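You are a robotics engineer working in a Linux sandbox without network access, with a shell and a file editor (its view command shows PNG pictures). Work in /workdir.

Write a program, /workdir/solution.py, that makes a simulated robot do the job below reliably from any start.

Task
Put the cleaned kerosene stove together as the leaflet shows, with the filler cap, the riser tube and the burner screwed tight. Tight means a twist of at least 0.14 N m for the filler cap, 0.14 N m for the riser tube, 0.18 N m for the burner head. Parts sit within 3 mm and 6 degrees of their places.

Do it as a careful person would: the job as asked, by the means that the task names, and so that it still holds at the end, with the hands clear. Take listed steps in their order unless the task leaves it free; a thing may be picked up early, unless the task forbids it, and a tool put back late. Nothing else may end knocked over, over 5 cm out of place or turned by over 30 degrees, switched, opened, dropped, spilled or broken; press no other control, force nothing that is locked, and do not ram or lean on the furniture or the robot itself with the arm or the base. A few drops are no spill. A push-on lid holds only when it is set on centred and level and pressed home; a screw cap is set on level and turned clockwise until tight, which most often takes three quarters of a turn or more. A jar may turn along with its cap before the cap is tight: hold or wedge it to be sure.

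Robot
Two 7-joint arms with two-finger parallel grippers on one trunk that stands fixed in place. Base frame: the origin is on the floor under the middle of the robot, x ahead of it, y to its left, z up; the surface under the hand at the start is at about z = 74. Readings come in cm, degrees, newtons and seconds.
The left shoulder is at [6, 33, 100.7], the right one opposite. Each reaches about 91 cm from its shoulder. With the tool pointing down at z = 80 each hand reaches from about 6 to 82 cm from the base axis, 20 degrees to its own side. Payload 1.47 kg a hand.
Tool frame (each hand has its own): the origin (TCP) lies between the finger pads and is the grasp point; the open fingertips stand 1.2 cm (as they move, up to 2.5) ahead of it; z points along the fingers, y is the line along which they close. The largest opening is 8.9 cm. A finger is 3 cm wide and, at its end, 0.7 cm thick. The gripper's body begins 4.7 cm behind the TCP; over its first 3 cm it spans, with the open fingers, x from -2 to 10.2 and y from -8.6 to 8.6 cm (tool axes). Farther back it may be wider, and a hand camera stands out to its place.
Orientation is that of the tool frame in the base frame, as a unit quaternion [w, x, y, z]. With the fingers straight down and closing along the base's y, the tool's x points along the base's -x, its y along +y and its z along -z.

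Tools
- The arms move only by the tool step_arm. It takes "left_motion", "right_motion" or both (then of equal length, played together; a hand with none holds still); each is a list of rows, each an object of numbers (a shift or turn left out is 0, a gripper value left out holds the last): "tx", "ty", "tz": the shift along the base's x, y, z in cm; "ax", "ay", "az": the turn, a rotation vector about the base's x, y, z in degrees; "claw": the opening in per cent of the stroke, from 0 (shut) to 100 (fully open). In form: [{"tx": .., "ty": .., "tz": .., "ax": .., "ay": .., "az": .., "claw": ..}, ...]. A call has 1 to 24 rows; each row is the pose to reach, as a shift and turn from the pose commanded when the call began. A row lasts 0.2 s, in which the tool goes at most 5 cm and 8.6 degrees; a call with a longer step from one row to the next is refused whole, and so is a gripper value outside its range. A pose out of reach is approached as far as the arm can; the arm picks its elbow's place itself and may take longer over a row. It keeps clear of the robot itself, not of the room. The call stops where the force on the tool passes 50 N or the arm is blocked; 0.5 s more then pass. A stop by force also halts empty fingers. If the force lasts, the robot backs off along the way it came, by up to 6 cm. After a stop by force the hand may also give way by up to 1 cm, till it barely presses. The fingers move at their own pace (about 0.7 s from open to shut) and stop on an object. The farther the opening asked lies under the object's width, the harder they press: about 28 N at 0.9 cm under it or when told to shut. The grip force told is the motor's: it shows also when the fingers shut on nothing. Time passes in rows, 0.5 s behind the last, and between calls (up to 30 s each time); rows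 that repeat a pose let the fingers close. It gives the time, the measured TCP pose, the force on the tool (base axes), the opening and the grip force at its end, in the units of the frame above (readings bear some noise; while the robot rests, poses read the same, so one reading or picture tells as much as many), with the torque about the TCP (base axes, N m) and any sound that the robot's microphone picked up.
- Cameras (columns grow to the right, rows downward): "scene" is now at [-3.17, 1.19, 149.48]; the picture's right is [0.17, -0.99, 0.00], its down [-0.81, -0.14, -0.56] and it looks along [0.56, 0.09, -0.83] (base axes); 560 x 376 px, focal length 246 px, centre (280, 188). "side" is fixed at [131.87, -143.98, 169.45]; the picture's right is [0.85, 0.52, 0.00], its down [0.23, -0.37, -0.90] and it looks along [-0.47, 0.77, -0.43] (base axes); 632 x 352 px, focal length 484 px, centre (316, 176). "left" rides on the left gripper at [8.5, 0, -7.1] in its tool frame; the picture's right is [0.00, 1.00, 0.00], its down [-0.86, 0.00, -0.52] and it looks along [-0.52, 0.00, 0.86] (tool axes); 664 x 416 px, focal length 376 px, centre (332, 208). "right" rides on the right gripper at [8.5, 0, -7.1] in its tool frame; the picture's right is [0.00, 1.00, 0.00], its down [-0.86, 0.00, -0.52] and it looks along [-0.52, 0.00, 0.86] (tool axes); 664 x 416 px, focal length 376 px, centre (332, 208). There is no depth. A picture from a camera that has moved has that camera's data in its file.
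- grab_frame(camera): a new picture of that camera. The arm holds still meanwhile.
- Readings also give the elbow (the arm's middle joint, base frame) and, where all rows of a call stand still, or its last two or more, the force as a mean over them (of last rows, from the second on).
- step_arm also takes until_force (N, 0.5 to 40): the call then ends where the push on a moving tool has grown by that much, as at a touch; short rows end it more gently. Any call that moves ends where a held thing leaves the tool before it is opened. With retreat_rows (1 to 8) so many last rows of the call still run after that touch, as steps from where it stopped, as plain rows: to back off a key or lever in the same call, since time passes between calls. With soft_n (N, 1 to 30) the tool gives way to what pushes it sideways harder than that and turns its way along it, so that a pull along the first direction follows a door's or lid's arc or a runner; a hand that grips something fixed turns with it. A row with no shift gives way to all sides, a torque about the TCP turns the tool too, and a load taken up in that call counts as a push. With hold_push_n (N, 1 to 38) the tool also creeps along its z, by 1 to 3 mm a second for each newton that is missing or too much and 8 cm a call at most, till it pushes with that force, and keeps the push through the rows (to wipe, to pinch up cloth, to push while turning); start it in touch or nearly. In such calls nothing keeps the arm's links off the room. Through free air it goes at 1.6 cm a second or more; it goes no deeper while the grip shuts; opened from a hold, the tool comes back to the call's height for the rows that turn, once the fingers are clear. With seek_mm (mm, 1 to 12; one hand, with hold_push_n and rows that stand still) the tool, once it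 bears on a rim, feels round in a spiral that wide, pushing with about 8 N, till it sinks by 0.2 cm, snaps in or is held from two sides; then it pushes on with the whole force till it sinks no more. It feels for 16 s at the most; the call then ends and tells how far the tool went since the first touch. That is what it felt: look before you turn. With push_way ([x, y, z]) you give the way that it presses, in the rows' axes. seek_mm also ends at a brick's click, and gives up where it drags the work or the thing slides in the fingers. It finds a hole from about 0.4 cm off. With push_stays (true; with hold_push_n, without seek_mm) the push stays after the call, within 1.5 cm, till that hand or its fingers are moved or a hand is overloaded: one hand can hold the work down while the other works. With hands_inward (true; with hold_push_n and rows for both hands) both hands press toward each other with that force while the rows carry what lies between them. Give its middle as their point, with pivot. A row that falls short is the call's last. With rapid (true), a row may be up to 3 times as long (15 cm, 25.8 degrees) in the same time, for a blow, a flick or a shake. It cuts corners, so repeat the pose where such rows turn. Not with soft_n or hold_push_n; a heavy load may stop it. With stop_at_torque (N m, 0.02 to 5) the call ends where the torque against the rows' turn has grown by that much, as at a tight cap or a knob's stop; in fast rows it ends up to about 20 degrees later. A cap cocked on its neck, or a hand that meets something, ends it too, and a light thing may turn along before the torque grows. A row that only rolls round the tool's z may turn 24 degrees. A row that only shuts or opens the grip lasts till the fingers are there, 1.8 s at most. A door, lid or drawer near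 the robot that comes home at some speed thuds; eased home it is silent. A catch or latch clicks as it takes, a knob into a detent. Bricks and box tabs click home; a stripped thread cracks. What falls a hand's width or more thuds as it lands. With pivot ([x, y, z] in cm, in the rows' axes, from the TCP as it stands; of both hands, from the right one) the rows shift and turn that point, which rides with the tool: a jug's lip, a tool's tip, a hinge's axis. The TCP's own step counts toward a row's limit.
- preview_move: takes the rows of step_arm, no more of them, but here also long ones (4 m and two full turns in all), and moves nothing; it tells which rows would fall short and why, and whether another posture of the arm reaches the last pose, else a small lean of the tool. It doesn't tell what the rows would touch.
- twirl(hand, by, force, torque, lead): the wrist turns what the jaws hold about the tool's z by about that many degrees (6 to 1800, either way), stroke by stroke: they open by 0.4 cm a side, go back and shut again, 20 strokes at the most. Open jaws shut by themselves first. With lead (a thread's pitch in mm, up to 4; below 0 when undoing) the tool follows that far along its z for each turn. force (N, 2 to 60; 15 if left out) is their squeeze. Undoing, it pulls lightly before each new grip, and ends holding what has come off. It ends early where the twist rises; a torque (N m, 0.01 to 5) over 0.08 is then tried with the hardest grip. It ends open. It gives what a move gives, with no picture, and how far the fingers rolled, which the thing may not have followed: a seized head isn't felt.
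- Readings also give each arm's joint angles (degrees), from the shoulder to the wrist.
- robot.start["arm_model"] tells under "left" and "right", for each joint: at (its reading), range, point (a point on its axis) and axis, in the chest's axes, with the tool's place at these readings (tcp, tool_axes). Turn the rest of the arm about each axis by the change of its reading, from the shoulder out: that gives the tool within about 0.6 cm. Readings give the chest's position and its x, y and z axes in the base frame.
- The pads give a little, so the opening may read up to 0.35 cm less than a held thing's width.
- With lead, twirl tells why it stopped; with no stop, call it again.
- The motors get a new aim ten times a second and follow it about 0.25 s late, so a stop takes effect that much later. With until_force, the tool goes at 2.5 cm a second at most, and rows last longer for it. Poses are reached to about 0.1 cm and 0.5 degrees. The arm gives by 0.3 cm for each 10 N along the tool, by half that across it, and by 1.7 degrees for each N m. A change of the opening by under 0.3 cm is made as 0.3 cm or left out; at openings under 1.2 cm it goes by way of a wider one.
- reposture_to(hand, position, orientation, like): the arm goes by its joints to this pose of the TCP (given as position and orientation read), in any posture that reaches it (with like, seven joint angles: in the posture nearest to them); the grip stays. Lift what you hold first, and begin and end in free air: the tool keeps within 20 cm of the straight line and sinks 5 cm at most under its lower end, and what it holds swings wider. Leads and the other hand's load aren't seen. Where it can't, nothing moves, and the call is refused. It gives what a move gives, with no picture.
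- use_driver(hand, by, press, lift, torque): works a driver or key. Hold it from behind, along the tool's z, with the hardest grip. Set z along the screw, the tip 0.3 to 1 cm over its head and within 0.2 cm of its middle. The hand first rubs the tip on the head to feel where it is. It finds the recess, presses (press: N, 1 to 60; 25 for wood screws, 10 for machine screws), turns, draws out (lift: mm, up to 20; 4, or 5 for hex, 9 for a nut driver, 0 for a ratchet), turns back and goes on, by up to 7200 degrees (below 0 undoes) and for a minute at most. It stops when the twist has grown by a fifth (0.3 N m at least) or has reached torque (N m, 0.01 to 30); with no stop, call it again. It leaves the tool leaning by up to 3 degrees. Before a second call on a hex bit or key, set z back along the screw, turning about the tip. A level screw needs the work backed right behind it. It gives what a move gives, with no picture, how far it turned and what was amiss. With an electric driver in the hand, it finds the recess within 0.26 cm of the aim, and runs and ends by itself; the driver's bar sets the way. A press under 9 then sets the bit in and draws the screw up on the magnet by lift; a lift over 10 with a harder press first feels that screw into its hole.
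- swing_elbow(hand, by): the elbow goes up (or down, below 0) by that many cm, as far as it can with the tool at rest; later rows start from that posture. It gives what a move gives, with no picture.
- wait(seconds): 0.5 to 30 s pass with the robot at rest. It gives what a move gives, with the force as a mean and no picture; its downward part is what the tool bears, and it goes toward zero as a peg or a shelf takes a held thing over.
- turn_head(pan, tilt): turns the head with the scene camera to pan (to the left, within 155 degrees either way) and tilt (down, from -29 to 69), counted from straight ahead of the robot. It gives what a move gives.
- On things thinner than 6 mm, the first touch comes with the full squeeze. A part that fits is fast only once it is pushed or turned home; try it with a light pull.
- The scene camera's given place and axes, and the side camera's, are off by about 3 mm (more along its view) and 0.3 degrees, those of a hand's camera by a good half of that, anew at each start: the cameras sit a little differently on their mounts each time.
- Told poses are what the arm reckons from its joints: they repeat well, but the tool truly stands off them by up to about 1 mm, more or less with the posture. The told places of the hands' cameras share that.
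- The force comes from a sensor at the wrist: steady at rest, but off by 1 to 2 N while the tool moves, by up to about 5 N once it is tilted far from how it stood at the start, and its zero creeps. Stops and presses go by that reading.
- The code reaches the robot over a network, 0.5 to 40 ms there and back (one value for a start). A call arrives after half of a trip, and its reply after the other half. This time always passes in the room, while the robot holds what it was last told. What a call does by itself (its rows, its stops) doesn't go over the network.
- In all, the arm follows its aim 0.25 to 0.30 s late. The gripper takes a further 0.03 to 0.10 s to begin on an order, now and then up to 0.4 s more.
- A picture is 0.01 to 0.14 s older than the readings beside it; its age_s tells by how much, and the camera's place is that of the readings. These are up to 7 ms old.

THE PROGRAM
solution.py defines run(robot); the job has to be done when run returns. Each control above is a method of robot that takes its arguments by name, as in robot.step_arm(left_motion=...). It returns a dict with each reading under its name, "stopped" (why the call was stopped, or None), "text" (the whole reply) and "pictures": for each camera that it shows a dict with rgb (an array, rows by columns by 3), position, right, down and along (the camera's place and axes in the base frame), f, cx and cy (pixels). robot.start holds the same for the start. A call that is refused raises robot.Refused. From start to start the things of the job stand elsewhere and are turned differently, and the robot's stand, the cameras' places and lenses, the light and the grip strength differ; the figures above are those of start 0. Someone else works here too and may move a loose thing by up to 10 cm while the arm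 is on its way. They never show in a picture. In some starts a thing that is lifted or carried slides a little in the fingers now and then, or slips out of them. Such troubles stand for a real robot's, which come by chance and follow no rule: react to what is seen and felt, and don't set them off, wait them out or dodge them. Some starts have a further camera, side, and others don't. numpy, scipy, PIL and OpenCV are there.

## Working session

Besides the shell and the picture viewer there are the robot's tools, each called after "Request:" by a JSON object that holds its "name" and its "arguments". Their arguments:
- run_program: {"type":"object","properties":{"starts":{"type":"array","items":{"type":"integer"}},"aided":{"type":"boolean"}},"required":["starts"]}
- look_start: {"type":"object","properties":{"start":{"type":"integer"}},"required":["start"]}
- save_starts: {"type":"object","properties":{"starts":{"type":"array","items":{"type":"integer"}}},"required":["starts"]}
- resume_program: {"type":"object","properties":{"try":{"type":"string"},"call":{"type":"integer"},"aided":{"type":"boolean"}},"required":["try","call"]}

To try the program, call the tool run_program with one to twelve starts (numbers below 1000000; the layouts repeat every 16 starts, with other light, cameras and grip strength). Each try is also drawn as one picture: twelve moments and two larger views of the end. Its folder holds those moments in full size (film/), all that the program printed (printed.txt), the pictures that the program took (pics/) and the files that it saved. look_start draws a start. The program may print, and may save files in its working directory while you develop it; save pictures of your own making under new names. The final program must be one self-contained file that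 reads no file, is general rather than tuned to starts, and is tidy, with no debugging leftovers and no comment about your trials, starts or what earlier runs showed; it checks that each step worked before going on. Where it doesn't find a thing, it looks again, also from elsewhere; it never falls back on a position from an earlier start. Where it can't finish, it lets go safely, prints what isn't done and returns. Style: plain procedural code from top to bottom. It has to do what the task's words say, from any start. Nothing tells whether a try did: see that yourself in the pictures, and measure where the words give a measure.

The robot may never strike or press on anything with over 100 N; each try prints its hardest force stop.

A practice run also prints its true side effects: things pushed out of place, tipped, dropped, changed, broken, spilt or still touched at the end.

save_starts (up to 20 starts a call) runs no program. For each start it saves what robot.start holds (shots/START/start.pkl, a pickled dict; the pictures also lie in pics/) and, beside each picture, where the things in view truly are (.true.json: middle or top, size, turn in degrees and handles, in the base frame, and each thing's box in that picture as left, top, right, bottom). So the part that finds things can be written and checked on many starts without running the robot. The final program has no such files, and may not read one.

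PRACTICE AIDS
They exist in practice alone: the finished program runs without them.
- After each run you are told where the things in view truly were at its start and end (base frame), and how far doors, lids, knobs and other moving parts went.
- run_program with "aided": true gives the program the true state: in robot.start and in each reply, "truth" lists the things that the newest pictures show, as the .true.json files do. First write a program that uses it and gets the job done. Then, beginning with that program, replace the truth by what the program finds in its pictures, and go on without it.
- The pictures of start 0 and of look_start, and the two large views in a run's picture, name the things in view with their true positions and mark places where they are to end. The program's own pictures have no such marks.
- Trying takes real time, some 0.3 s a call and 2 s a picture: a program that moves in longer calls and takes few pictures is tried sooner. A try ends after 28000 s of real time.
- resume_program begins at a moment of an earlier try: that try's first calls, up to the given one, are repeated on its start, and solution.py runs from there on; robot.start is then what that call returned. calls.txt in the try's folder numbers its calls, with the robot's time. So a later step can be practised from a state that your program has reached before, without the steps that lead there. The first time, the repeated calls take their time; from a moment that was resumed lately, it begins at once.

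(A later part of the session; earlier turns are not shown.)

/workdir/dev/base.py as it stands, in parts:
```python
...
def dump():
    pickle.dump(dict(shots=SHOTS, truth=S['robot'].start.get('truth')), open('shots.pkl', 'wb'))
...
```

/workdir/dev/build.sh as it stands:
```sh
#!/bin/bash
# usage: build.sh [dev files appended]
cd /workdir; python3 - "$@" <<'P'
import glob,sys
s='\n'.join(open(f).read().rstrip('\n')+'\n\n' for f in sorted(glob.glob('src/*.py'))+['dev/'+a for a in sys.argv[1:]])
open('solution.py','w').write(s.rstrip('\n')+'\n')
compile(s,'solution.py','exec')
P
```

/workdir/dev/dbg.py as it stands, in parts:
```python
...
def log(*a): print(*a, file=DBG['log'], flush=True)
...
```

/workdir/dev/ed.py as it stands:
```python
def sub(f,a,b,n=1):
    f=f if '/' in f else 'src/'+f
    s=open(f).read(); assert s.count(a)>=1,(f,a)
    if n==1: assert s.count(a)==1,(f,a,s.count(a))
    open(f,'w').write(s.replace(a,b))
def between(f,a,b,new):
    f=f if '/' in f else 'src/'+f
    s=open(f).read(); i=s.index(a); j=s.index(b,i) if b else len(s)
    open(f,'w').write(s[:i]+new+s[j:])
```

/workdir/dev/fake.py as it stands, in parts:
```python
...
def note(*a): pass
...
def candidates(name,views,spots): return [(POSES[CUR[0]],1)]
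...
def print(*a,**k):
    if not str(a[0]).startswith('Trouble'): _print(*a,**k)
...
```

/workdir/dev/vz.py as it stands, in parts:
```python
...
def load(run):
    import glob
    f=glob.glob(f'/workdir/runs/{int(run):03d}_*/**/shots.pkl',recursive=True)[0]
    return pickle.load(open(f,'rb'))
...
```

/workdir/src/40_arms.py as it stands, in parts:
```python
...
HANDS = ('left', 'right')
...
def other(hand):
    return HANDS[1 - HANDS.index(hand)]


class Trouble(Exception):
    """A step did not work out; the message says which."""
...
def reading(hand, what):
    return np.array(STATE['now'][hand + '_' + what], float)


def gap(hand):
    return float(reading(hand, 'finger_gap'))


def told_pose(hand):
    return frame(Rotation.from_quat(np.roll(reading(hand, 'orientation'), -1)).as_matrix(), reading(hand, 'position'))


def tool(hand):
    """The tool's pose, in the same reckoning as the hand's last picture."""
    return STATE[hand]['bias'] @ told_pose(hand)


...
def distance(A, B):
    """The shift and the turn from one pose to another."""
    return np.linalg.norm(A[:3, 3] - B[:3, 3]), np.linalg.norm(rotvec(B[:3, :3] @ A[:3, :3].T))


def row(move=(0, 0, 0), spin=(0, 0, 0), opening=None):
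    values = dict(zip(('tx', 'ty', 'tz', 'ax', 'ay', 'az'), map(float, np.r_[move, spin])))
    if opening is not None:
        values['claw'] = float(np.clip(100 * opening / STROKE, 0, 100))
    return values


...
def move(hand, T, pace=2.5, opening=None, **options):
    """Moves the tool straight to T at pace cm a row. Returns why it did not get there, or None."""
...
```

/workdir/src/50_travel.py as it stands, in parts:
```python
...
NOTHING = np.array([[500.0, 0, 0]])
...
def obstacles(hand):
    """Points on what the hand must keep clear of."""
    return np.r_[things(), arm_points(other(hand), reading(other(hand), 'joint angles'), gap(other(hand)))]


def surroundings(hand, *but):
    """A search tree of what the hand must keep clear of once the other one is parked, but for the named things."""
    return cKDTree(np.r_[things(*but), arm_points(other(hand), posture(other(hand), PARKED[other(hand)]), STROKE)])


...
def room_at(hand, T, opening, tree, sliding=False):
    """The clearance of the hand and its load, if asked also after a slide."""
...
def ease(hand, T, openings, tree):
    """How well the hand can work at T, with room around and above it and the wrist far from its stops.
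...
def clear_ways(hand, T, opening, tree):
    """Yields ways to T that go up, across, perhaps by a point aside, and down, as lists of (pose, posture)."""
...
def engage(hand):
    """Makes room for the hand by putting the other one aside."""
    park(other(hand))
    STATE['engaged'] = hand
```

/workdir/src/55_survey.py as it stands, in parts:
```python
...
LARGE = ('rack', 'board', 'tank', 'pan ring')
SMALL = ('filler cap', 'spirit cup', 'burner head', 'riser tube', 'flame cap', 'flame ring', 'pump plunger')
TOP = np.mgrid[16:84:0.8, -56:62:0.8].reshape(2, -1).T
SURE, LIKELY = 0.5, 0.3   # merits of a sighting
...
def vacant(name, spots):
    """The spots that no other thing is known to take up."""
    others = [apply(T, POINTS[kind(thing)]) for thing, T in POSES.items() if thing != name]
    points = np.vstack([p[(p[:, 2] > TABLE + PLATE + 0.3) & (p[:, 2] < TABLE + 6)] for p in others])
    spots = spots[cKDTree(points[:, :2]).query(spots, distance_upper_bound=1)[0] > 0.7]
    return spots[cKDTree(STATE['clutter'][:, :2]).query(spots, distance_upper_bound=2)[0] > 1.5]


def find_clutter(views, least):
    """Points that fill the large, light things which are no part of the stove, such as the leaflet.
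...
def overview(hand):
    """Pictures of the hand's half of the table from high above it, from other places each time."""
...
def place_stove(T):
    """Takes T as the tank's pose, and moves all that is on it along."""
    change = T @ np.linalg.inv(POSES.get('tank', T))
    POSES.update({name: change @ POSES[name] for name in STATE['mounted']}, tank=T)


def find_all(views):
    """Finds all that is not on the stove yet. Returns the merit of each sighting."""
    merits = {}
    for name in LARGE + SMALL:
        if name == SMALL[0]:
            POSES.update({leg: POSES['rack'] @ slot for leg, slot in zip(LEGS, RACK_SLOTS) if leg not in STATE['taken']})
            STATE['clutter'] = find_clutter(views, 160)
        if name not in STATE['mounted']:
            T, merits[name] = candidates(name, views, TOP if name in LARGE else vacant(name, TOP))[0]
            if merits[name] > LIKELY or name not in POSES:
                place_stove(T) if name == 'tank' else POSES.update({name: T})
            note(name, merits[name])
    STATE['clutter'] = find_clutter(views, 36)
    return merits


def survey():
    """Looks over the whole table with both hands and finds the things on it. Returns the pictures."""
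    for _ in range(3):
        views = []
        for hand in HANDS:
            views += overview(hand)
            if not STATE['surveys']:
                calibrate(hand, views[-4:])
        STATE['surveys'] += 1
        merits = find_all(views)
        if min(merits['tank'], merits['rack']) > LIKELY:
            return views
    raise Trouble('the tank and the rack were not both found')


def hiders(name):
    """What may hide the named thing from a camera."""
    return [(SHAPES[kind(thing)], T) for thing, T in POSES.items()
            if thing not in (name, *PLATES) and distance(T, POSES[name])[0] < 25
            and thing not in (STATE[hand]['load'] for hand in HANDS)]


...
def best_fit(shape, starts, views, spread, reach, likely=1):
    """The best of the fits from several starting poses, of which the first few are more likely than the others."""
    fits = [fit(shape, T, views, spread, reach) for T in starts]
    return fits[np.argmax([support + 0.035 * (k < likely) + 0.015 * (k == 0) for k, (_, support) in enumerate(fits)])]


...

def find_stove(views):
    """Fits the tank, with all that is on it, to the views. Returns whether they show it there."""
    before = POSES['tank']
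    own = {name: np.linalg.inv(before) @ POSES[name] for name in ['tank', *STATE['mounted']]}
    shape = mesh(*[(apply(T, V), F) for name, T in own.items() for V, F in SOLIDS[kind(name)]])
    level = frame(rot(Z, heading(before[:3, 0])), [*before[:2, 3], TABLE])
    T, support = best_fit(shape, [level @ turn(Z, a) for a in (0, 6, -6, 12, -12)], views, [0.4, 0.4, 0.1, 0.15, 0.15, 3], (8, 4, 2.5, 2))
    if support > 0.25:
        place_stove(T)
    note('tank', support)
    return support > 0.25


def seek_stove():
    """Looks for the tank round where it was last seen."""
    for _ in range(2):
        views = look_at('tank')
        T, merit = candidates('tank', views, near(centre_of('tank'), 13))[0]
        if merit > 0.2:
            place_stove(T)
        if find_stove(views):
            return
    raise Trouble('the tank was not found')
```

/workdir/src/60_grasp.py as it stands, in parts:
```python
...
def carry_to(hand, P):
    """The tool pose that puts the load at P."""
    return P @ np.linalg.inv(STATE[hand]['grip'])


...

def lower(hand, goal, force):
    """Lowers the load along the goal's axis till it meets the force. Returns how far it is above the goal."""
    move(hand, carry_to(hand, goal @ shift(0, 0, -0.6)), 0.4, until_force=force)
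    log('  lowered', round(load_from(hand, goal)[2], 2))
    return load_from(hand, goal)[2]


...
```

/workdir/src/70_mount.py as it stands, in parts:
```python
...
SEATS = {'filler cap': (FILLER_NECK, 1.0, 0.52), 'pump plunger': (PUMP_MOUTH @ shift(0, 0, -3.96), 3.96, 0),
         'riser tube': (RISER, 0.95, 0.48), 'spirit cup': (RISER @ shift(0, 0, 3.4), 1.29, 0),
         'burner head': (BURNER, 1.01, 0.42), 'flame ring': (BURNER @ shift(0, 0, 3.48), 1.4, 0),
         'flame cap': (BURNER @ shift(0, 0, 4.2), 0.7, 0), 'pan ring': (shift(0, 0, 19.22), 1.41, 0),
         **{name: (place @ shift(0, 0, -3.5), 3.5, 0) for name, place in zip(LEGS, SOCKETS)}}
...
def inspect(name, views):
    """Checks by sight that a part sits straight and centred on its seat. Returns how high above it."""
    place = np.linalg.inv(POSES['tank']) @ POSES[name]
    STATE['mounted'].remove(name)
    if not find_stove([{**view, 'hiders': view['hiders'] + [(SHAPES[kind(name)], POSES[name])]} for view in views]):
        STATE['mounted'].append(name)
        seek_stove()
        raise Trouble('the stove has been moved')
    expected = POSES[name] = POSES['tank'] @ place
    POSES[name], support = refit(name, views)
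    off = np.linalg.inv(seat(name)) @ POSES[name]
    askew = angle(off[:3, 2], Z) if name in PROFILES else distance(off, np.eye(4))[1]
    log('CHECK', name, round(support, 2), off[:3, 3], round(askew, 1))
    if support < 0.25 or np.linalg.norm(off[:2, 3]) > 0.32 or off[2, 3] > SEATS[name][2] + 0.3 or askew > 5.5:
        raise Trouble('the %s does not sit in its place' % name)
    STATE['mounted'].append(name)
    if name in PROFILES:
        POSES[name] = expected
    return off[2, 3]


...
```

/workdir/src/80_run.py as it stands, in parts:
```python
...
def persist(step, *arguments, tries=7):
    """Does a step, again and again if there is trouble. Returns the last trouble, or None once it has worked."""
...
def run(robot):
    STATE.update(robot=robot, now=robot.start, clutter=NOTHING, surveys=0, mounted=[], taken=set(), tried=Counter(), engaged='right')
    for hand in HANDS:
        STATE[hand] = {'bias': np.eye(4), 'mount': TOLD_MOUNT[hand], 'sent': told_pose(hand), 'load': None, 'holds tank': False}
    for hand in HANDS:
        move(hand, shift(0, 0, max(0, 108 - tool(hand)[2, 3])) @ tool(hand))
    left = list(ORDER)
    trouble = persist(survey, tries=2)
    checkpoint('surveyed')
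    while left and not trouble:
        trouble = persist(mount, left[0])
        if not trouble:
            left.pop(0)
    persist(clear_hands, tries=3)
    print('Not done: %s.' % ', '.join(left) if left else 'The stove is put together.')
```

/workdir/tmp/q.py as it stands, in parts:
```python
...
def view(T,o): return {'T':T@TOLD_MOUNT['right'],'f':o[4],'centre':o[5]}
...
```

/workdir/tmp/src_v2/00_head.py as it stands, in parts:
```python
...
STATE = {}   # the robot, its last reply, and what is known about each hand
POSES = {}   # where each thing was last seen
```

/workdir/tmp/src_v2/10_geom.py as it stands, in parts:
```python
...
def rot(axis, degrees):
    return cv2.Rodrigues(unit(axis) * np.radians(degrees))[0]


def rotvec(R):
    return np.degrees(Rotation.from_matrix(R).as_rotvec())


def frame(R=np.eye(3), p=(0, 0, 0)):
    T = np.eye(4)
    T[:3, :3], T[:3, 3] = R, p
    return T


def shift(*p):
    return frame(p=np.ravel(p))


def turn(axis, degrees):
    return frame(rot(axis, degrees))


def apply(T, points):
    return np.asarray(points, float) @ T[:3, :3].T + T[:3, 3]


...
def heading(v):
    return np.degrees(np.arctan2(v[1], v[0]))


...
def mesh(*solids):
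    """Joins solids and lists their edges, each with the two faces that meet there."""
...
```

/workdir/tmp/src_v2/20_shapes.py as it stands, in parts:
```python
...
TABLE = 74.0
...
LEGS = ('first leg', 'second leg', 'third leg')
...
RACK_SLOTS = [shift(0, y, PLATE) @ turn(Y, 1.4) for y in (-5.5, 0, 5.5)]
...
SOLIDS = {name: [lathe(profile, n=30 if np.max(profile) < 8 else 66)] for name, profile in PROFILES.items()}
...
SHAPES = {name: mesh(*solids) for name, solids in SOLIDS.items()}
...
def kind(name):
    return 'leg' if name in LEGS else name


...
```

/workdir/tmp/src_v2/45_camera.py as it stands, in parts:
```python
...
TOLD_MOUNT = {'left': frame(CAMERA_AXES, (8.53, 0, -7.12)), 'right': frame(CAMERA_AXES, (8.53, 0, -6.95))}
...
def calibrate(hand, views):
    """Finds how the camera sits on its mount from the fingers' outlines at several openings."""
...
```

```bash
cd /workdir && export OMP_NUM_THREADS=1 && python3 - <<'E'
exec(open('dev/ed.py').read())
between('55_survey.py','def find_stove(views):','def seek_stove','''def find_stove(views, but=None):
    """Fits the tank, with the parts that sit firmly on it but the named one, to the views. Returns whether they show it there."""
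    before, firm = POSES['tank'], ['tank'] + [name for name in STATE['mounted'] if name in SMALL and name != but]
    loose = [(SHAPES[kind(name)], POSES[name]) for name in STATE['mounted'] if name not in firm]
    shape = mesh(*[(apply(np.linalg.inv(before) @ POSES[name], V), F) for name in firm for V, F in SOLIDS[name]])
    level = frame(rot(Z, heading(before[:3, 0])), [*before[:2, 3], TABLE])
    T, support = best_fit(shape, [level @ turn(Z, a) for a in (0, 6, -6, 12, -12)],
                          [{**view, 'hiders': view['hiders'] + loose} for view in views], [0.4, 0.4, 0.1, 0.05, 0.05, 3], (8, 4, 2.5, 2))
    if support > 0.25:
        place_stove(T)
    note('tank', support)
    return support > 0.25


''')
between('70_mount.py',"    STATE['mounted'].remove(name)\n    if not find_stove([{","    expected = POSES","""    if not find_stove(views, name):
        seek_stove()
        raise Trouble('the stove has been moved')
""")
sub('70_mount.py',"""    if support < 0.25 or np.linalg.norm(off[:2, 3]) > 0.32 or off[2, 3] > SEATS[name][2] + 0.3 or askew > 5.5:
        raise Trouble('the %s does not sit in its place' % name)
    STATE['mounted'].append(name)
""","""    centred = np.linalg.norm(off[:2, 3]) < (0.2 if name == 'pan ring' else 0.32)
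    if support < 0.25 or not centred or off[2, 3] > SEATS[name][2] + 0.3 or askew > 5.5:
        STATE['mounted'].remove(name)
        raise Trouble('the %s does not sit in its place' % name)
""")
sub('60_grasp.py','''def lower(hand, goal, force):
    """Lowers the load along the goal's axis till it meets the force. Returns how far it is above the goal."""
    move(hand, carry_to(hand, goal @ shift(0, 0, -0.6)), 0.4, until_force=force)''','''def lower(hand, goal, force):
    """Lowers the load along the goal's axis till it meets the force. Returns how far it is above the goal."""
    beyond = 0.15 if STATE[hand]['load'] == 'pan ring' else 0.6
    move(hand, carry_to(hand, goal @ shift(0, 0, -beyond)), 0.4, until_force=force)''')
between('55_survey.py','def find_all(views):','def hiders(name)','''def find_all(views):
    """Finds all that is not on the stove yet. Returns whether the tank and the rack are known."""
    for name in LARGE + SMALL:
        if name == SMALL[0]:
            if not {'tank', 'rack'} <= POSES.keys():
                return False
            POSES.update({leg: POSES['rack'] @ slot for leg, slot in zip(LEGS, RACK_SLOTS) if leg not in STATE['taken']})
            STATE['clutter'] = find_clutter(views, 160)
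        if name not in STATE['mounted'] and not (name == 'tank' and name in POSES and find_stove(views)):
            T, merit = candidates(name, views, TOP if name in LARGE else vacant(name, TOP))[0]
            if merit > LIKELY or name not in (*POSES, 'tank', 'rack'):
                place_stove(T) if name == 'tank' else POSES.update({name: T})
                note(name, merit)
    STATE['clutter'] = find_clutter(views, 36)
    return True


def survey():
    """Looks over the whole table with both hands and finds the things on it. Returns the pictures."""
    views = []
    for hand in HANDS:
        views += overview(hand)
        if not STATE['surveys']:
            calibrate(hand, views[-4:])
    STATE['surveys'] += 1
    if not find_all(views):
        raise Trouble('the tank and the rack were not both found')
    return views


''')
sub('80_run.py',"persist(survey, tries=2)","persist(survey, tries=4)")
E
dev/build.sh dbg.py && (time python3 dev/fake.py "[13]") 2>&1 | tail -8
```

```text
13: sim 745s 436 calls cpu 154s <r180> <l180> [burner  r m0.1 w5.36 t45 L135 VIA] [burner  l m0.17 w5.36 t67 L50] <l180>

real	2m34.068s
user	2m33.933s
sys	0m0.056s
```

Request:
{"name": "run_program", "arguments": {"starts": [27,29,31,16,19,25]}}

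```text
start 27: the program ran to its end; ended at 976 s after 518 calls; force stops 0; side effects: none; picture: runs/023_start27/film.png
truly, at the start (base frame, cm): stove tank middle [34.9, 11.3, 79.4], turned -89.0 degrees; spirit cup middle [26.6, -22.5, 75.4], turned -13.0 degrees; flame ring middle [37.0, -12.5, 75.7], turned -90.0 degrees; flame cap middle [35.2, -22.6, 75.9], turned -49.0 degrees; pump plunger middle [57.6, 41.0, 75.1], turned -80.0 degrees; stove leg middle [33.8, 30.2, 84.3], turned -86.0 degrees; stove leg middle [39.3, 30.6, 84.3], turned -86.0 degrees; stove leg middle [44.8, 30.9, 84.3], turned -86.0 degrees; pan ring middle [49.0, -20.0, 76.1], turned -90.0 degrees; filler cap middle [36.0, -31.1, 75.6], turned 150.0 degrees; riser tube middle [29.3, -29.2, 76.1], turned 29.0 degrees; burner head middle [45.0, -4.3, 76.1], turned -132.0 degrees; burner parts board middle [41.5, -20.0, 74.8], turned -90.0 degrees; leg rack middle [42.2, 32.8, 75.9], turned -86.0 degrees; stove leaflet middle [73.0, -24.0, 87.3], turned -102.0 degrees
truly, at the end (base frame, cm): stove tank middle [35.0, 11.2, 79.4], turned -89.0 degrees; spirit cup middle [35.0, 11.2, 86.4], turned 2.0 degrees; flame ring middle [35.0, 11.3, 90.5], turned -58.0 degrees; flame cap middle [35.0, 11.2, 91.4], turned -1.0 degrees; pump plunger middle [25.9, 11.0, 83.7], turned 170.0 degrees; stove leg middle [30.9, 17.6, 85.1], turned 121.0 degrees; stove leg middle [42.3, 11.3, 85.1], turned 1.0 degrees; stove leg middle [31.4, 4.6, 85.1], turned -119.0 degrees; pan ring middle [34.9, 11.2, 93.8], turned -38.0 degrees; filler cap middle [38.0, 6.1, 82.2], turned -149.0 degrees; riser tube middle [34.9, 11.2, 84.8], turned -80.0 degrees; burner head middle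 [34.9, 11.2, 88.6], turned -151.0 degrees
The stove is put together.

start 29: the program ran to its end; ended at 1178 s after 607 calls; force stops 0; side effects: none; picture: runs/023_start29/film.png
truly, at the start (base frame, cm): stove tank middle [45.1, 1.4, 79.4], turned -90.0 degrees; spirit cup middle [27.3, -24.1, 75.4], turned -91.0 degrees; flame ring middle [36.0, -16.8, 75.7], turned -91.0 degrees; flame cap middle [34.8, -25.2, 75.9], turned -91.0 degrees; pump plunger middle [36.9, 33.5, 78.4], turned 85.0 degrees; stove leg middle [30.9, 25.9, 84.3], turned -106.0 degrees; stove leg middle [36.2, 24.4, 84.3], turned -106.0 degrees; stove leg middle [41.4, 22.8, 84.3], turned -106.0 degrees; pan ring middle [47.8, -24.5, 76.1], turned -91.0 degrees; filler cap middle [33.4, -31.3, 75.6], turned -156.0 degrees; riser tube middle [27.2, -32.6, 77.1], turned -91.0 degrees; burner head middle [30.4, -3.6, 76.5], turned -106.0 degrees; burner parts board middle [40.3, -24.4, 74.8], turned -91.0 degrees; leg rack middle [39.6, 25.5, 75.9], turned -106.0 degrees; yellow school t-shirt middle [72.9, 17.0, 77.5], its own corners (two of the hem, then the upper outer ends) [[64.8, 17.5, 74.2], [72.4, 19.3, 74.1], [74.5, 7.2, 74.1], [66.8, 24.3, 74.3]], the middle of its top edge [82.1, 11.7, 74.2], 17% lying open; stove leaflet middle [73.0, -29.0, 87.3], turned -102.0 degrees
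truly, at the end (base frame, cm): stove tank middle [45.3, 1.1, 79.4], turned -90.0 degrees; spirit cup middle [45.3, 1.1, 86.4], turned -89.0 degrees; flame ring middle [45.3, 1.0, 90.5], turned -57.0 degrees; flame cap middle [45.3, 1.1, 91.4], turned -38.0 degrees; pump plunger middle [36.2, 1.2, 83.7], turned -79.0 degrees; stove leg middle [41.4, 7.6, 85.1], turned 120.0 degrees; stove leg middle [52.7, 1.1, 85.1], turned -1.0 degrees; stove leg middle [41.6, -5.3, 85.1], turned -120.0 degrees; pan ring middle [45.2, 1.1, 93.8], turned -67.0 degrees; filler cap middle [48.2, -4.1, 82.2], turned -119.0 degrees; riser tube middle [45.2, 1.1, 84.8], turned -60.0 degrees; burner head middle [45.2, 1.1, 88.6], turned 159.0 degrees
Trouble: the right hand has no clear way.
Trouble: the right hand has no clear way.
Trouble: the right hand has no clear way.
Trouble: the flame ring is no longer where it was seen.
The stove is put together.

start 31: the program ran to its end; ended at 558 s after 293 calls; force stops 0; side effects: none; picture: runs/023_start31/film.png
truly, at the start (base frame, cm): stove tank middle [50.4, 4.8, 79.4], turned 78.0 degrees; spirit cup middle [38.5, -25.0, 75.4], turned -90.0 degrees; flame ring middle [62.2, -11.5, 75.5], turned 12.0 degrees; flame cap middle [46.0, -26.0, 75.9], turned -90.0 degrees; pump plunger middle [61.0, 39.2, 77.6], turned -157.0 degrees; stove leg middle [45.3, 24.5, 84.3], turned -90.0 degrees; stove leg middle [50.8, 24.5, 84.3], turned -90.0 degrees; stove leg middle [56.3, 24.6, 84.3], turned -90.0 degrees; pan ring middle [59.0, -25.0, 76.1], turned -90.0 degrees; filler cap middle [44.4, -30.9, 75.6], turned -89.0 degrees; riser tube middle [41.1, -39.4, 75.3], turned -40.0 degrees; burner head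 middle [33.8, -10.2, 76.1], turned 128.0 degrees; leg rack middle [53.8, 26.6, 75.9], turned -90.0 degrees; burner parts board middle [51.5, -25.0, 74.8], turned -90.0 degrees
truly, at the end (base frame, cm): stove tank middle [50.4, 4.9, 79.4], turned 78.0 degrees; spirit cup middle [38.5, -25.0, 75.4], turned -90.0 degrees; flame ring middle [62.2, -11.5, 75.5], turned 12.0 degrees; flame cap middle [46.0, -26.0, 75.9], turned -90.0 degrees; pump plunger middle [59.2, 3.0, 83.7], turned 178.0 degrees; stove leg middle [45.3, 24.5, 84.3], turned -90.0 degrees; stove leg middle [50.8, 24.5, 84.3], turned -90.0 degrees; stove leg middle [56.3, 24.6, 84.3], turned -90.0 degrees; pan ring middle [59.0, -25.0, 76.1], turned -90.0 degrees; filler cap middle [48.6, 10.6, 82.2], turned -59.0 degrees; riser tube middle [43.9, -15.3, 76.2], turned -93.0 degrees; burner head middle [33.8, -10.2, 76.1], turned 128.0 degrees
Trouble: the right hand has no clear way.
Trouble: the right hand has no clear way.
Trouble: the right hand has no clear way.
Trouble: the right hand has no clear way.
Trouble: the right hand has no clear way.
Trouble: the right hand has no clear way.
Trouble: the right hand has no clear way.
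Not done: riser tube, spirit cup, burner head, flame ring, flame cap, first leg, second leg, third leg, pan ring.

start 16: the program ran to its end; ended at 1018 s after 534 calls; force stops 0; side effects: none; picture: runs/023_start16/film.png
truly, at the start (base frame, cm): stove tank middle [49.3, 11.9, 79.4], turned 89.0 degrees; spirit cup middle [32.8, -14.8, 75.4], turned -91.0 degrees; flame ring middle [41.4, -7.4, 75.7], turned -91.0 degrees; flame cap middle [40.3, -15.9, 75.9], turned -91.0 degrees; pump plunger middle [60.0, 46.7, 77.6], turned -107.0 degrees; stove leg middle [35.8, 32.6, 84.3], turned -85.0 degrees; stove leg middle [41.3, 33.0, 84.3], turned -85.0 degrees; stove leg middle [46.8, 33.5, 84.3], turned -85.0 degrees; pan ring middle [53.3, -15.1, 76.1], turned -91.0 degrees; filler cap middle [38.5, -20.6, 75.6], turned -174.0 degrees; riser tube middle [32.1, -26.6, 76.1], turned 3.0 degrees; burner head middle [32.9, -6.3, 77.2], turned -91.0 degrees; burner parts board middle [45.8, -15.0, 74.8], turned -91.0 degrees; leg rack middle [44.1, 35.3, 75.9], turned -85.0 degrees
truly, at the end (base frame, cm): stove tank middle [49.2, 11.8, 79.4], turned 89.0 degrees; spirit cup middle [49.2, 11.8, 86.4], turned -70.0 degrees; flame ring middle [49.3, 11.8, 90.5], turned -45.0 degrees; flame cap middle [49.2, 11.8, 91.4], turned -44.0 degrees; pump plunger middle [58.2, 11.7, 83.7], turned -108.0 degrees; stove leg middle [52.8, 5.3, 85.1], turned -61.0 degrees; stove leg middle [41.8, 11.8, 85.1], turned 179.0 degrees; stove leg middle [53.1, 18.2, 85.1], turned 59.0 degrees; pan ring middle [49.4, 11.8, 93.8], turned -67.0 degrees; filler cap middle [46.3, 17.1, 82.2], turned -159.0 degrees; burner head middle [49.2, 11.8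, 88.6], turned -58.0 degrees
Trouble: the fingers missed the spirit cup.
The stove is put together.

start 19: the program ran to its end; ended at 176 s after 77 calls; force stops 0; side effects: none; picture: runs/023_start19/film.png
truly, at the start (base frame, cm): stove tank middle [51.4, 10.1, 79.4], turned -176.0 degrees; spirit cup middle [37.4, -24.3, 75.4], turned -162.0 degrees; flame ring middle [48.0, -6.4, 75.5], turned -100.0 degrees; flame cap middle [43.9, -21.1, 75.9], turned -88.0 degrees; pump plunger middle [40.8, 36.2, 78.4], turned 58.0 degrees; stove leg middle [43.9, 29.8, 84.3], turned -85.0 degrees; stove leg middle [49.4, 30.3, 84.3], turned -85.0 degrees; stove leg middle [54.9, 30.8, 84.3], turned -85.0 degrees; pan ring middle [56.8, -19.7, 76.1], turned -88.0 degrees; filler cap middle [44.1, -29.1, 75.6], turned -88.0 degrees; riser tube middle [39.1, -37.0, 75.4], turned 95.0 degrees; burner head middle [39.9, -8.6, 77.2], turned 164.0 degrees; leg rack middle [52.2, 32.6, 75.9], turned -85.0 degrees; burner parts board middle [49.3, -19.9, 74.8], turned -88.0 degrees
truly, at the end (base frame, cm): stove tank middle [51.4, 10.1, 79.4], turned -176.0 degrees; spirit cup middle [37.4, -24.3, 75.4], turned -162.0 degrees; flame ring middle [48.0, -6.4, 75.5], turned -100.0 degrees; flame cap middle [43.9, -21.1, 75.9], turned -88.0 degrees; pump plunger middle [40.8, 36.2, 78.4], turned 58.0 degrees; stove leg middle [43.9, 29.8, 84.3], turned -85.0 degrees; stove leg middle [49.4, 30.3, 84.3], turned -85.0 degrees; stove leg middle [54.9, 30.8, 84.3], turned -85.0 degrees; pan ring middle [56.8, -19.7, 76.1], turned -88.0 degrees; filler cap middle [46.4, 6.8, 82.7], turned -54.0 degrees; riser tube middle [39.1, -37.0, 75.4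], turned 95.0 degrees; burner head middle [39.9, -8.6, 77.2], turned 164.0 degrees
Trouble: the filler cap is no longer where it was seen.
Trouble: the right hand met something on its way.
Trouble: the right hand met something on its way.
Trouble: the right hand met something on its way.
Trouble: the right hand met something on its way.
Trouble: the right hand met something on its way.
Trouble: the right hand met something on its way.
Not done: filler cap, pump plunger, riser tube, spirit cup, burner head, flame ring, flame cap, first leg, second leg, third leg, pan ring.

start 25: the program ran to its end; ended at 389 s after 202 calls; force stops 0; side effects: none; picture: runs/023_start25/film.png
truly, at the start (base frame, cm): stove tank middle [42.3, 12.6, 79.4], turned 177.0 degrees; spirit cup middle [27.6, -13.3, 75.4], turned -93.0 degrees; flame ring middle [35.2, -5.2, 75.7], turned 84.0 degrees; flame cap middle [31.3, -25.5, 75.9], turned 70.0 degrees; pump plunger middle [52.1, 48.1, 75.3], turned 179.0 degrees; stove leg middle [39.9, 34.1, 84.3], turned -89.0 degrees; stove leg middle [45.4, 34.3, 84.3], turned -89.0 degrees; stove leg middle [50.9, 34.4, 84.3], turned -89.0 degrees; pan ring middle [48.0, -14.5, 76.1], turned -93.0 degrees; filler cap middle [34.8, -19.9, 75.6], turned 126.0 degrees; riser tube middle [29.5, -19.7, 76.2], turned -83.0 degrees; burner head middle [26.1, -1.4, 77.2], turned -159.0 degrees; burner parts board middle [40.5, -14.0, 74.8], turned -93.0 degrees; stove leaflet middle [74.1, -19.4, 87.3], turned -102.0 degrees; leg rack middle [48.3, 36.4, 75.9], turned -89.0 degrees
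truly, at the end (base frame, cm): stove tank middle [42.3, 12.4, 79.4], turned 177.0 degrees; spirit cup middle [27.6, -13.3, 75.4], turned -93.0 degrees; flame ring middle [35.2, -5.2, 75.7], turned 84.0 degrees; flame cap middle [31.3, -25.5, 75.9], turned 70.0 degrees; pump plunger middle [42.8, 21.5, 83.7], turned -146.0 degrees; stove leg middle [39.9, 34.1, 84.3], turned -89.0 degrees; stove leg middle [45.4, 34.3, 84.3], turned -89.0 degrees; stove leg middle [50.9, 34.4, 84.3], turned -89.0 degrees; pan ring middle [48.0, -14.5, 76.1], turned -93.0 degrees; filler cap middle [36.9, 9.8, 82.2], turned 176.0 degrees; riser tube middle [42.3, 12.5, 85.2], turned -129.0 degrees; burner head middle [26.1, -1.4, 77.2], turned -159.0 degrees
Trouble: the right hand met something on its way.
Trouble: the right hand met something on its way.
Trouble: the right hand met something on its way.
Trouble: the right hand met something on its way.
Trouble: the right hand met something on its way.
Trouble: the right hand met something on its way.
Trouble: the right hand met something on its way.
Not done: riser tube, spirit cup, burner head, flame ring, flame cap, first leg, second leg, third leg, pan ring.
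```

```bash
cd /workdir && cp -r src tmp/src_v3 && for s in 19 25; do echo == $s; grep -n -m2 -B12 -A6 "TROUBLE the right hand met" runs/023_start$s/log.txt | cut -c1-220 | head -34; done; echo == 31;  grep -n -m1 -B22 -A10 "TROUBLE" runs/023_start31/log.txt | cut -c1-220; echo == 29; grep -n -m3 -B8 -A6 "TROUBLE" runs/023_start29/log.txt | cut -c1-220
```

```text
== 19
77-  seen tank 0.43 [51.31 10.06 79.45] tilt 0.0 94.0
78-54 step r  p[46.36  6.78 88.45] f[ 0.  -0.1 -0.6] m[ 0.02 -0.01  0.  ] g2.92/27 
79-55 step r {'until_force': 7} p[46.41  6.78 84.88] f[-0.2 -0.2  0.5] m[0.03 0.   0.  ] g2.92/27 stopped in row 12 (right hand): the force on the tool changed by as much as was asked; the
80-  lowered -0.09
81-56 step r  p[46.41  6.78 84.88] f[0.1 0.  0.2] m[0.01 0.   0.  ] g3.88/0 
82-57 step r  p[46.4   6.87 89.94] f[ 0.  -0.2  0. ] m[ 0.03 -0.01 -0.01] g3.88/0 
83-== checkpoint put filler cap call 57 t 133.1 18:27:05
84-turning 0.81 left 64 180 [40.88 15.2  79.1 ] [ 0.69 -0.34 -0.64] 1.2
85-   REFUSED reposture_to it found no way there; nothing moved
86-58 repo r  p[37.43 16.87 92.28] f[ 0.  -0.1  0.3] m[0.04 0.03 0.01] g3.88/0 
87-59 step r  p[37.43 16.88 92.29] f[ 0.1 -0.5  0.1] m[0.06 0.03 0.05] g5.16/0 
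88-60 step r  p[37.53 16.86 89.52] f[ 0.1 -0.3 -0.1] m[0.04 0.   0.03] g5.16/0 
89:TROUBLE the right hand met something on its way
90-turning 0.81 left 64 180 [40.88 15.2  79.1 ] [ 0.69 -0.34 -0.64] 1.2
91-   REFUSED reposture_to it found no way there; nothing moved
92-61 repo r  p[37.45 16.88 92.3 ] f[ 0.1 -0.3  0. ] m[0.03 0.01 0.02] g5.16/0 
93-62 step r  p[37.45 16.92 89.57] f[ 0.  -0.1  0. ] m[ 0.02 -0.01  0.02] g5.16/0 
94:TROUBLE the right hand met something on its way
95-turning 0.81 left 64 180 [40.88 15.2  79.1 ] [ 0.69 -0.34 -0.64] 1.2
96-   REFUSED reposture_to it found no way there; nothing moved
97-63 repo r  p[37.5  16.86 92.29] f[-0.1 -0.4 -0.1] m[ 0.04 -0.01  0.04] g5.16/0 
98-64 step r  p[37.52 16.88 89.56] f[ 0.  -0.3  0.1] m[0.04 0.   0.04] g5.16/0 
99-TROUBLE the right hand met something on its way
100-turning 0.81 left 64 180 [40.88 15.2  79.1 ] [ 0.69 -0.34 -0.64] 1.2
== 25
237-177 step l  p[37.39  8.9  94.2 ] f[ 0.7  0.6 -0.2] m[-0.03  0.05  0.01] g3.60/0 
238-178 repo l  p[ 23.99  52.   111.83] f[0.  0.5 0. ] m[-0.07  0.01  0.02] g3.60/0 
239-179 repo r  p[ 27.26 -15.77 101.94] f[0.2 0.4 0. ] m[-0.07  0.04 -0.02] g8.88/0 
240-   REFUSED reposture_to it found no way there; nothing moved
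241-180 step r  p[ 27.25 -15.8  104.93] f[0.3 0.2 0.2] m[-0.02  0.05 -0.02] g8.88/0 
242-   REFUSED reposture_to it found no way there; nothing moved
243-181 step r  p[ 27.29 -15.82 107.93] f[ 0.6  0.6 -0.4] m[-0.11  0.09 -0.05] g8.88/0 
244-   REFUSED reposture_to it found no way there; nothing moved
245-182 repo r  p[28.84  2.27 99.87] f[ 0.3  0.2 -0.2] m[-0.05  0.03 -0.03] g8.88/0 
246-183 repo r  p[33.14 20.36 85.09] f[-0.4  0.4 -0.3] m[-0.09 -0.07 -0.02] g8.88/0 
247-184 step r  p[33.12 20.47 85.09] f[ 0.2  0.3 -0.3] m[-0.07  0.   -0.04] g5.21/0 
248-185 step r  p[33.13 20.47 85.08] f[ 0.1  0.3 -0.3] m[-0.07  0.   -0.03] g5.21/0 
249:TROUBLE the right hand met something on its way
250-turning 1.01 left 57 180 [32.77 18.9  79.62] [ 0.48 -0.32 -0.82] 1.2
251-186 repo r  p[33.13 20.47 85.08] f[ 0.2  0.5 -0.2] m[-0.1   0.02 -0.05] g5.21/0 
252-187 step r  p[33.13 20.47 85.09] f[ 0.4  0.5 -0.4] m[-0.11  0.02 -0.06] g5.21/0 
253:TROUBLE the right hand met something on its way
254-turning 1.01 left 57 180 [32.77 18.9  79.62] [ 0.48 -0.32 -0.82] 1.2
255-188 repo r  p[33.13 20.47 85.09] f[ 0.4  0.3 -0.3] m[-0.08  0.03 -0.05] g5.21/0 
256-189 step r  p[33.13 20.47 85.09] f[ 0.3  0.3 -0.5] m[-0.08  0.   -0.03] g5.21/0 
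257-TROUBLE the right hand met something on its way
258-turning 1.01 left 57 180 [32.77 18.9  79.62] [ 0.48 -0.32 -0.82] 1.2
259-190 repo r  p[33.13 20.47 85.09] f[ 0.1  0.2 -0.4] m[-0.07 -0.02 -0.02] g5.21/0 
== 31
204-153 look right
205-  last look 0.85 [ 0.02  0.08 -0.11] 0.2
206-154 step r  p[ 42.29 -37.21  79.94] f[0.1 0.1 0.2] m[0.02 0.   0.  ] g4.59/0 
207-155 step r {'until_force': 4} p[ 41.23 -39.06  77.21] f[0.4 0.5 0.2] m[-0.03  0.03  0.  ] g4.59/0 
208-156 step r  p[ 41.23 -39.06  77.21] f[0.2 0.4 0.4] m[0.   0.03 0.  ] g2.64/28 
209-took riser tube True 2.64 2.64 [-0.02  0.03  0.01]
210-157 step r  p[ 41.25 -39.09  83.23] f[ 0.1  0.  -1.1] m[0.02 0.   0.  ] g2.64/28 
211-158 step r  p[ 41.21 -39.11  86.25] f[ 0.2  0.3 -1.1] m[0.   0.01 0.  ] g2.64/27 
212-159 repo r  p[50.79  3.   91.76] f[ 0.2  0.2 -1. ] m[-0.05  0.01  0.03] g2.64/28 
213-160 step r  p[50.77  3.02 88.79] f[ 0.3  0.4 -1.1] m[-0.05  0.02  0.04] g2.64/27 
214-161 look right
215-in hand 0.78 [-0.    0.01  0.04] [-0.33 -0.64  0.41]
216-162 step r  p[50.78  3.03 94.8 ] f[ 0.3  0.3 -1. ] m[-0.06  0.02  0.05] g2.64/27 
217-   REFUSED reposture_to it found no way there; nothing moved
218-163 step r  p[50.84  3.06 97.79] f[ 0.2  0.2 -1. ] m[-0.05  0.01  0.03] g2.64/27 
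219-   REFUSED reposture_to it found no way there; nothing moved
220-164 repo r  p[49.75  3.65 97.35] f[ 0.1  0.3 -1.2] m[-0.04  0.02  0.  ] g2.64/27 
221-   REFUSED reposture_to it found no way there; nothing moved
222-165 step r  p[ 49.77   3.67 103.41] f[ 0.1  0.5 -1.3] m[-0.05  0.   -0.02] g2.64/28 
223-   REFUSED reposture_to it found no way there; nothing moved
224-166 step r  p[ 49.79   3.65 109.39] f[ 0.2  0.3 -1.3] m[-0.02  0.01  0.01] g2.64/28 
225-   REFUSED reposture_to it found no way there; nothing moved
226:TROUBLE the right hand has no clear way
227-167 repo r  p[50.83  3.12 91.96] f[ 0.2  0.4 -1. ] m[-0.07  0.02  0.03] g2.64/28 
228-168 step r  p[50.79  3.18 88.96] f[ 0.4  0.7 -0.8] m[-0.12  0.02  0.06] g2.64/28 
229-169 look right
230-in hand 0.81 [-0.01  0.    0.01] [-0.07 -0.04  0.07]
231-170 step r  p[50.83  3.18 91.97] f[ 0.4  0.4 -1.1] m[-0.06  0.02  0.05] g2.64/27 
232-   REFUSED reposture_to it found no way there; nothing moved
233-171 repo r  p[49.86  3.66 94.43] f[ 0.2  0.7 -1.2] m[-0.07  0.02 -0.02] g2.64/27 
234-   REFUSED reposture_to it found no way there; nothing moved
235-   REFUSED reposture_to it found no way there; nothing moved
236-172 step r  p[ 49.84   3.69 100.45] f[ 0.1  0.3 -1.3] m[-0.03  0.02 -0.01] g2.64/27 
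== 29
350-   REFUSED reposture_to it found no way there; nothing moved
351-263 repo r  p[21.22  2.47 93.99] f[0.3 0.  0.1] m[-0.03  0.02  0.02] g8.87/0 
352-   REFUSED reposture_to it found no way there; nothing moved
353-264 step r  p[ 21.25   2.47 100.  ] f[0.4 0.4 0. ] m[-0.08  0.03  0.01] g8.87/0 
354-265 repo r  p[24.02 -2.18 99.31] f[0.6 0.3 0.2] m[-0.09  0.06  0.02] g8.87/0 
355-   REFUSED reposture_to it found no way there; nothing moved
356-266 repo r  p[ 34.01   0.71 102.  ] f[ 0.5  0.7 -0.2] m[-0.07  0.02  0.  ] g8.87/0 
357-   REFUSED reposture_to it found no way there; nothing moved
358:TROUBLE the right hand has no clear way
359-267 repo r  p[32.91 -1.02 88.25] f[0.4 0.3 0.1] m[-0.06  0.03  0.01] g8.87/0 
360-268 look right
361-269 step r  p[32.91 -1.04 91.24] f[0.3 0.1 0.1] m[-0.05  0.03  0.02] g8.87/0 
362-270 repo r  p[27.75 -1.17 93.2 ] f[0.6 0.2 0. ] m[-0.06  0.06  0.02] g8.87/0 
363-271 look right
364-  seen burner head 0.38 [30.32 -3.67 76.46] tilt 179.9 
--
398-   REFUSED reposture_to it found no way there; nothing moved
399-298 repo r  p[35.22 -6.83 93.06] f[0.3 0.3 0.3] m[-0.1   0.02  0.01] g8.87/0 
400-   REFUSED reposture_to it found no way there; nothing moved
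401-299 repo r  p[32.77  6.28 97.89] f[ 0.2  0.4 -0.1] m[-0.06 -0.01 -0.02] g8.87/0 
402-   REFUSED reposture_to it found no way there; nothing moved
403-300 step r  p[ 32.81   6.29 100.89] f[0.3 0.5 0.2] m[-0.1   0.02 -0.01] g8.87/0 
404-301 repo r  p[ 26.41   4.23 100.34] f[ 0.4  0.7 -0.1] m[-0.08  0.   -0.03] g8.87/0 
405-   REFUSED reposture_to it found no way there; nothing moved
406:TROUBLE the right hand has no clear way
407-302 repo r  p[27.6   9.1  88.77] f[0.3 0.6 0.4] m[-0.12  0.03  0.01] g8.87/0 
408-303 look right
409-304 repo r  p[22.77 10.7  88.65] f[0.9 0.4 0.2] m[-0.1   0.11  0.  ] g8.87/0 
410-305 look right
411-  seen burner head 0.61 [24.2   7.43 77.01] tilt 120.3 
412-plan right 0.11 5.36 7.4 tilt 55 lean 65 False
413-   REFUSED reposture_to it found no way there; nothing moved
414-   REFUSED reposture_to it found no way there; nothing moved
415-306 repo r  p[21.61  6.7  88.35] f[0.2 0.2 0.2] m[-0.09  0.02  0.  ] g8.87/0 
416-   REFUSED reposture_to it found no way there; nothing moved
417-307 repo r  p[20.96  4.71 88.26] f[0.5 0.4 0.4] m[-0.12  0.05  0.03] g8.87/0 
418-   REFUSED reposture_to it found no way there; nothing moved
419-308 step r  p[21.02  4.71 94.28] f[0.3 0.3 0.1] m[-0.09  0.01  0.  ] g8.87/0 
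420-   REFUSED reposture_to it found no way there; nothing moved
421:TROUBLE the right hand has no clear way
422-309 repo r  p[25.37 10.83 88.7 ] f[0.7 0.3 0.1] m[-0.09  0.08  0.01] g8.87/0 
423-310 look right
424-311 repo r  p[27.72  6.28 88.75] f[0.6 0.4 0.2] m[-0.11  0.06  0.02] g8.87/0 
425-312 look right
426-  seen burner head 0.65 [24.25  7.4  76.92] tilt 120.1 
427-plan left -0.03 5.36 7.4 tilt 70 lean 50 False
```

```bash
cd /workdir && ls runs/023_start31 | grep -v '^v[0-9]' | head -30; sed -n 155,170p runs/023_start31/calls.txt | cut -c1-400; grep -c REFUSED runs/02[23]*/log.txt; python3 - <<'E'
import pickle
s=pickle.load(open('shots/0/start.pkl','rb'))
m=s['arm_model']['right']
for k in m: print(k,m[k])
print(s['text'][:3000])
E
```

```text
calls.txt
cp_done_filler_cap.pkl
cp_done_pump_plunger.pkl
cp_put_filler_cap.pkl
cp_put_pump_plunger.pkl
cp_surveyed.pkl
film
film.png
log.txt
pics
printed.txt
solution.py
155 312.7 s step_arm
156 313.9 s step_arm
157 315.4 s step_arm
158 318.0 s step_arm
159 320.8 s reposture_to
160 322.2 s step_arm
161 322.2 s grab_frame
162 324.8 s step_arm
163 327.1 s step_arm
164 330.2 s reposture_to
165 333.5 s step_arm
166 337.2 s step_arm
167 339.5 s reposture_to
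168 340.9 s step_arm
169 340.9 s grab_frame
170 343.3 s step_arm
runs/022_start10/log.txt:0
runs/022_start11/log.txt:0
runs/022_start12/log.txt:0
runs/022_start2/log.txt:0
runs/022_start7/log.txt:0
runs/022_start8/log.txt:0
runs/023_start16/log.txt:0
runs/023_start19/log.txt:6
runs/023_start25/log.txt:3
runs/023_start27/log.txt:0
runs/023_start29/log.txt:18
runs/023_start31/log.txt:37
at [83.2, -20.14, -50.47, 119.28, -16.02, 74.44, -141.1]
range [[-175.0, 175.0], [-116.0, 118.0], [-175.0, 175.0], [-3.0, 181.0], [-175.0, 175.0], [-95.0, 178.0], [-175.0, 175.0]]
point [[6.0, -33.0, 0.0], [6.0, -33.0, 0.0], [4.8, -43.02, 27.51], [9.2, -40.38, 28.66], [37.77, -20.07, 26.65], [37.77, -20.07, 26.65], [43.69, -15.3, 16.96]]
axis [[0.0, 0.0, 1.0], [-0.993, 0.1185, 0.0], [-0.0408, -0.3419, 0.9388], [-0.5461, 0.7945, 0.2656], [0.7497, 0.605, -0.2681], [-0.6281, 0.7782, -0.0002], [0.0002, -0.0001, -1.0]]
slides [False, False, False, False, False, False, False]
tcp [43.69, -15.3, 1.98]
tool_axes [[-1.0, -0.0002, -0.0002], [-0.0002, 1.0, -0.0001], [0.0002, -0.0001, -1.0]]
time_s: 0.0
left_position: [44.8, 28.95, 101.32]
left_orientation: [0.0, 0.0, 1.0, 0.0]
left_force: [0.0, 0.0, 0.0]
left_wrist_torque: [0.0, 0.0, 0.0]
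left_finger_gap: 8.89
left_grasp_force: 0.1
left_joint angles: [73.8, -33.6, -55.0, 125.0, -27.7, 77.4, -149.7]
left_elbow: [6.31, 47.41, 126.82]
right_position: [43.69, -15.31, 102.67]
right_orientation: [0.0, 0.0, 1.0, 0.0]
right_force: [0.0, 0.0, 0.0]
right_wrist_torque: [0.0, 0.0, 0.0]
right_finger_gap: 8.89
right_grasp_force: 0.1
right_joint angles: [83.2, -20.1, -50.5, 119.3, -16.0, 74.4, -141.1]
right_elbow: [9.21, -40.41, 129.4]
chest position: [-0.01, 0.0, 100.7]
chest axes: [[1.0, 0.0, 0.0], [0.0, 1.0, 0.0], [0.0, 0.0, 1.0]]
head pan, tilt: [9.7, 55.7]
```

View /workdir/runs/023_start25/film.png

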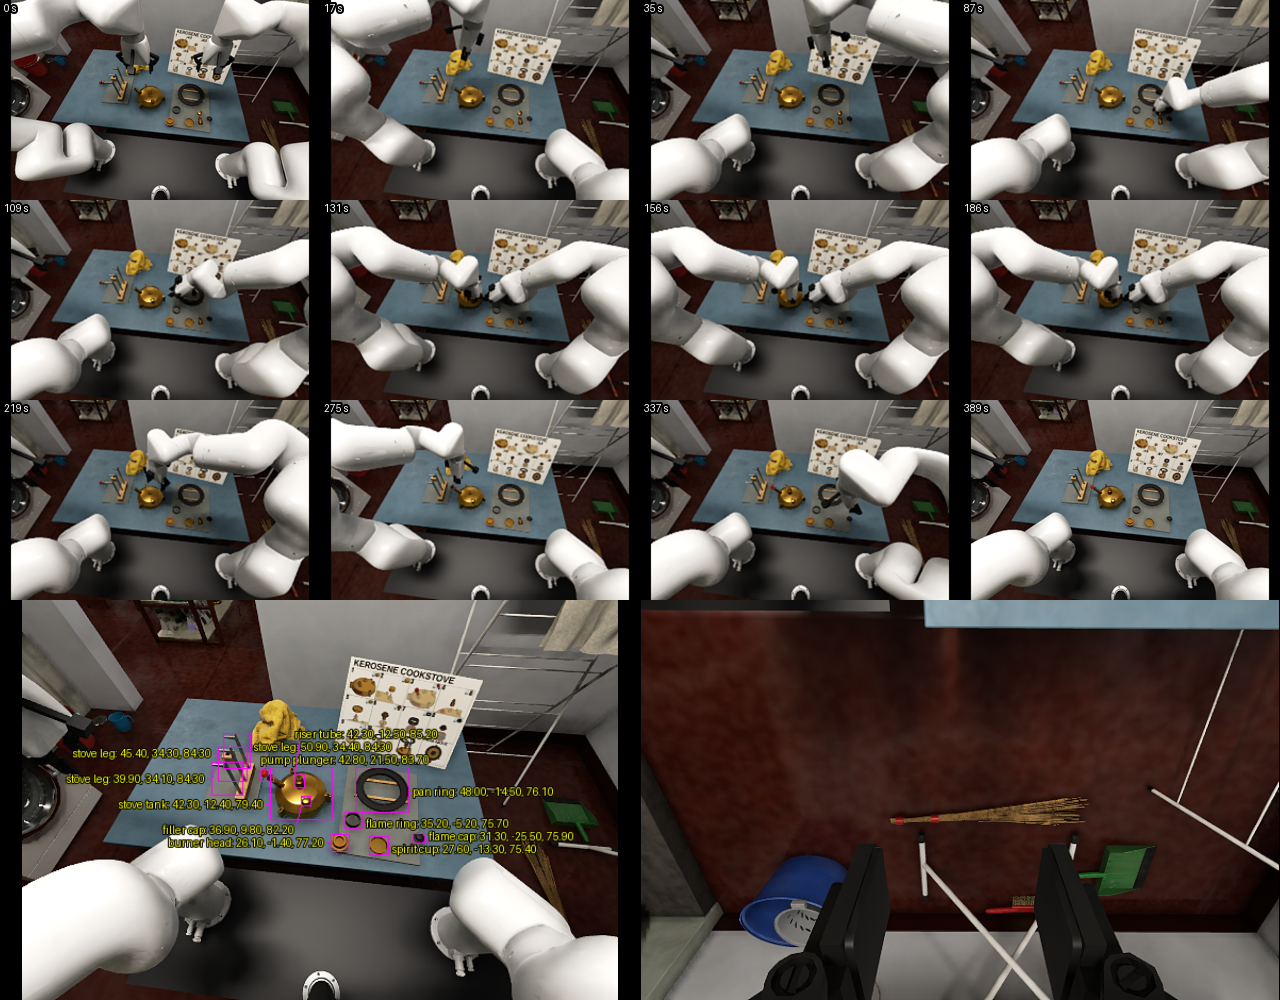

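```bash
cd /workdir && export OMP_NUM_THREADS=1 && cat > dev/selfcol.py <<'E'
REC = []
_jump = jump
def jump(hand, T, q):
    q0 = reading(hand, 'joint angles')
    ok = _jump(hand, T, q)
    text = ''
    if not ok:
        s = tool(hand)
        try:
            text = STATE['robot'].preview_move(**{hand + '_motion': [row(T[:3, 3] - s[:3, 3], rotvec(T[:3, :3] @ s[:3, :3].T))]})['text']
        except STATE['robot'].Refused as e: text = 'R ' + str(e)
        log('NO', hand, T[:3, 3], T[:3, 2], q, text)
    REC.append((hand, q0, q, T, reading(other(hand), 'joint angles'), ok, reading(hand, 'joint angles'), text))
    return ok
def run(robot):
    STATE.update(robot=robot, now=robot.start, clutter=NOTHING, surveys=0, mounted=[], taken=set(), tried=Counter(), engaged='right')
    for hand in HANDS:
        STATE[hand] = {'bias': np.eye(4), 'mount': TOLD_MOUNT[hand], 'sent': told_pose(hand), 'load': None, 'holds tank': False}
    for hand in HANDS:
        move(hand, shift(0, 0, max(0, 108 - tool(hand)[2, 3])) @ tool(hand))
    survey()
    rng = np.random.default_rng(int(abs(tool('left')[0, 3] * 1e4 + POSES['tank'][0, 3] * 1e3)))
    for hand in HANDS:
        engage(hand); tree = surroundings(hand); n = 0; sg = 1 if hand == 'left' else -1
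        while n < 90:
            p = [rng.uniform(20, 60), sg * rng.uniform(-30, 35), rng.uniform(79, 100)]
            T = frame(rot(Z, rng.uniform(0, 360)) @ rot(Y, rng.uniform(15, 80)) @ rot(Z, rng.uniform(0, 360)) @ rot(X, 180), p)
            if room_at(hand, T, 5, tree) < 2.5 or ease(hand, T, [5], tree) is None: continue
            n += 1
            way = next(clear_ways(hand, T, gap(hand), cKDTree(obstacles(hand))), None)
            if way is None: continue
            if distance(tool(hand), way[0][0])[0] > 0.3: move(hand, way[0][0])
            if all(jump(hand, P, q) for P, q in way[1:]) and distance(tool(hand), T)[0] > 0.3:
                why = move(hand, T)
                if why: log('SHORT', why, T[:3, 3], T[:3, 2], reading(hand, 'joint angles'), STATE['now']['text'][:0])
            pickle.dump(REC, open('rec.pkl', 'wb'))
    print(len(REC), sum(not r[5] for r in REC))
E
dev/build.sh dbg.py selfcol.py
```

```text
(no output)
```

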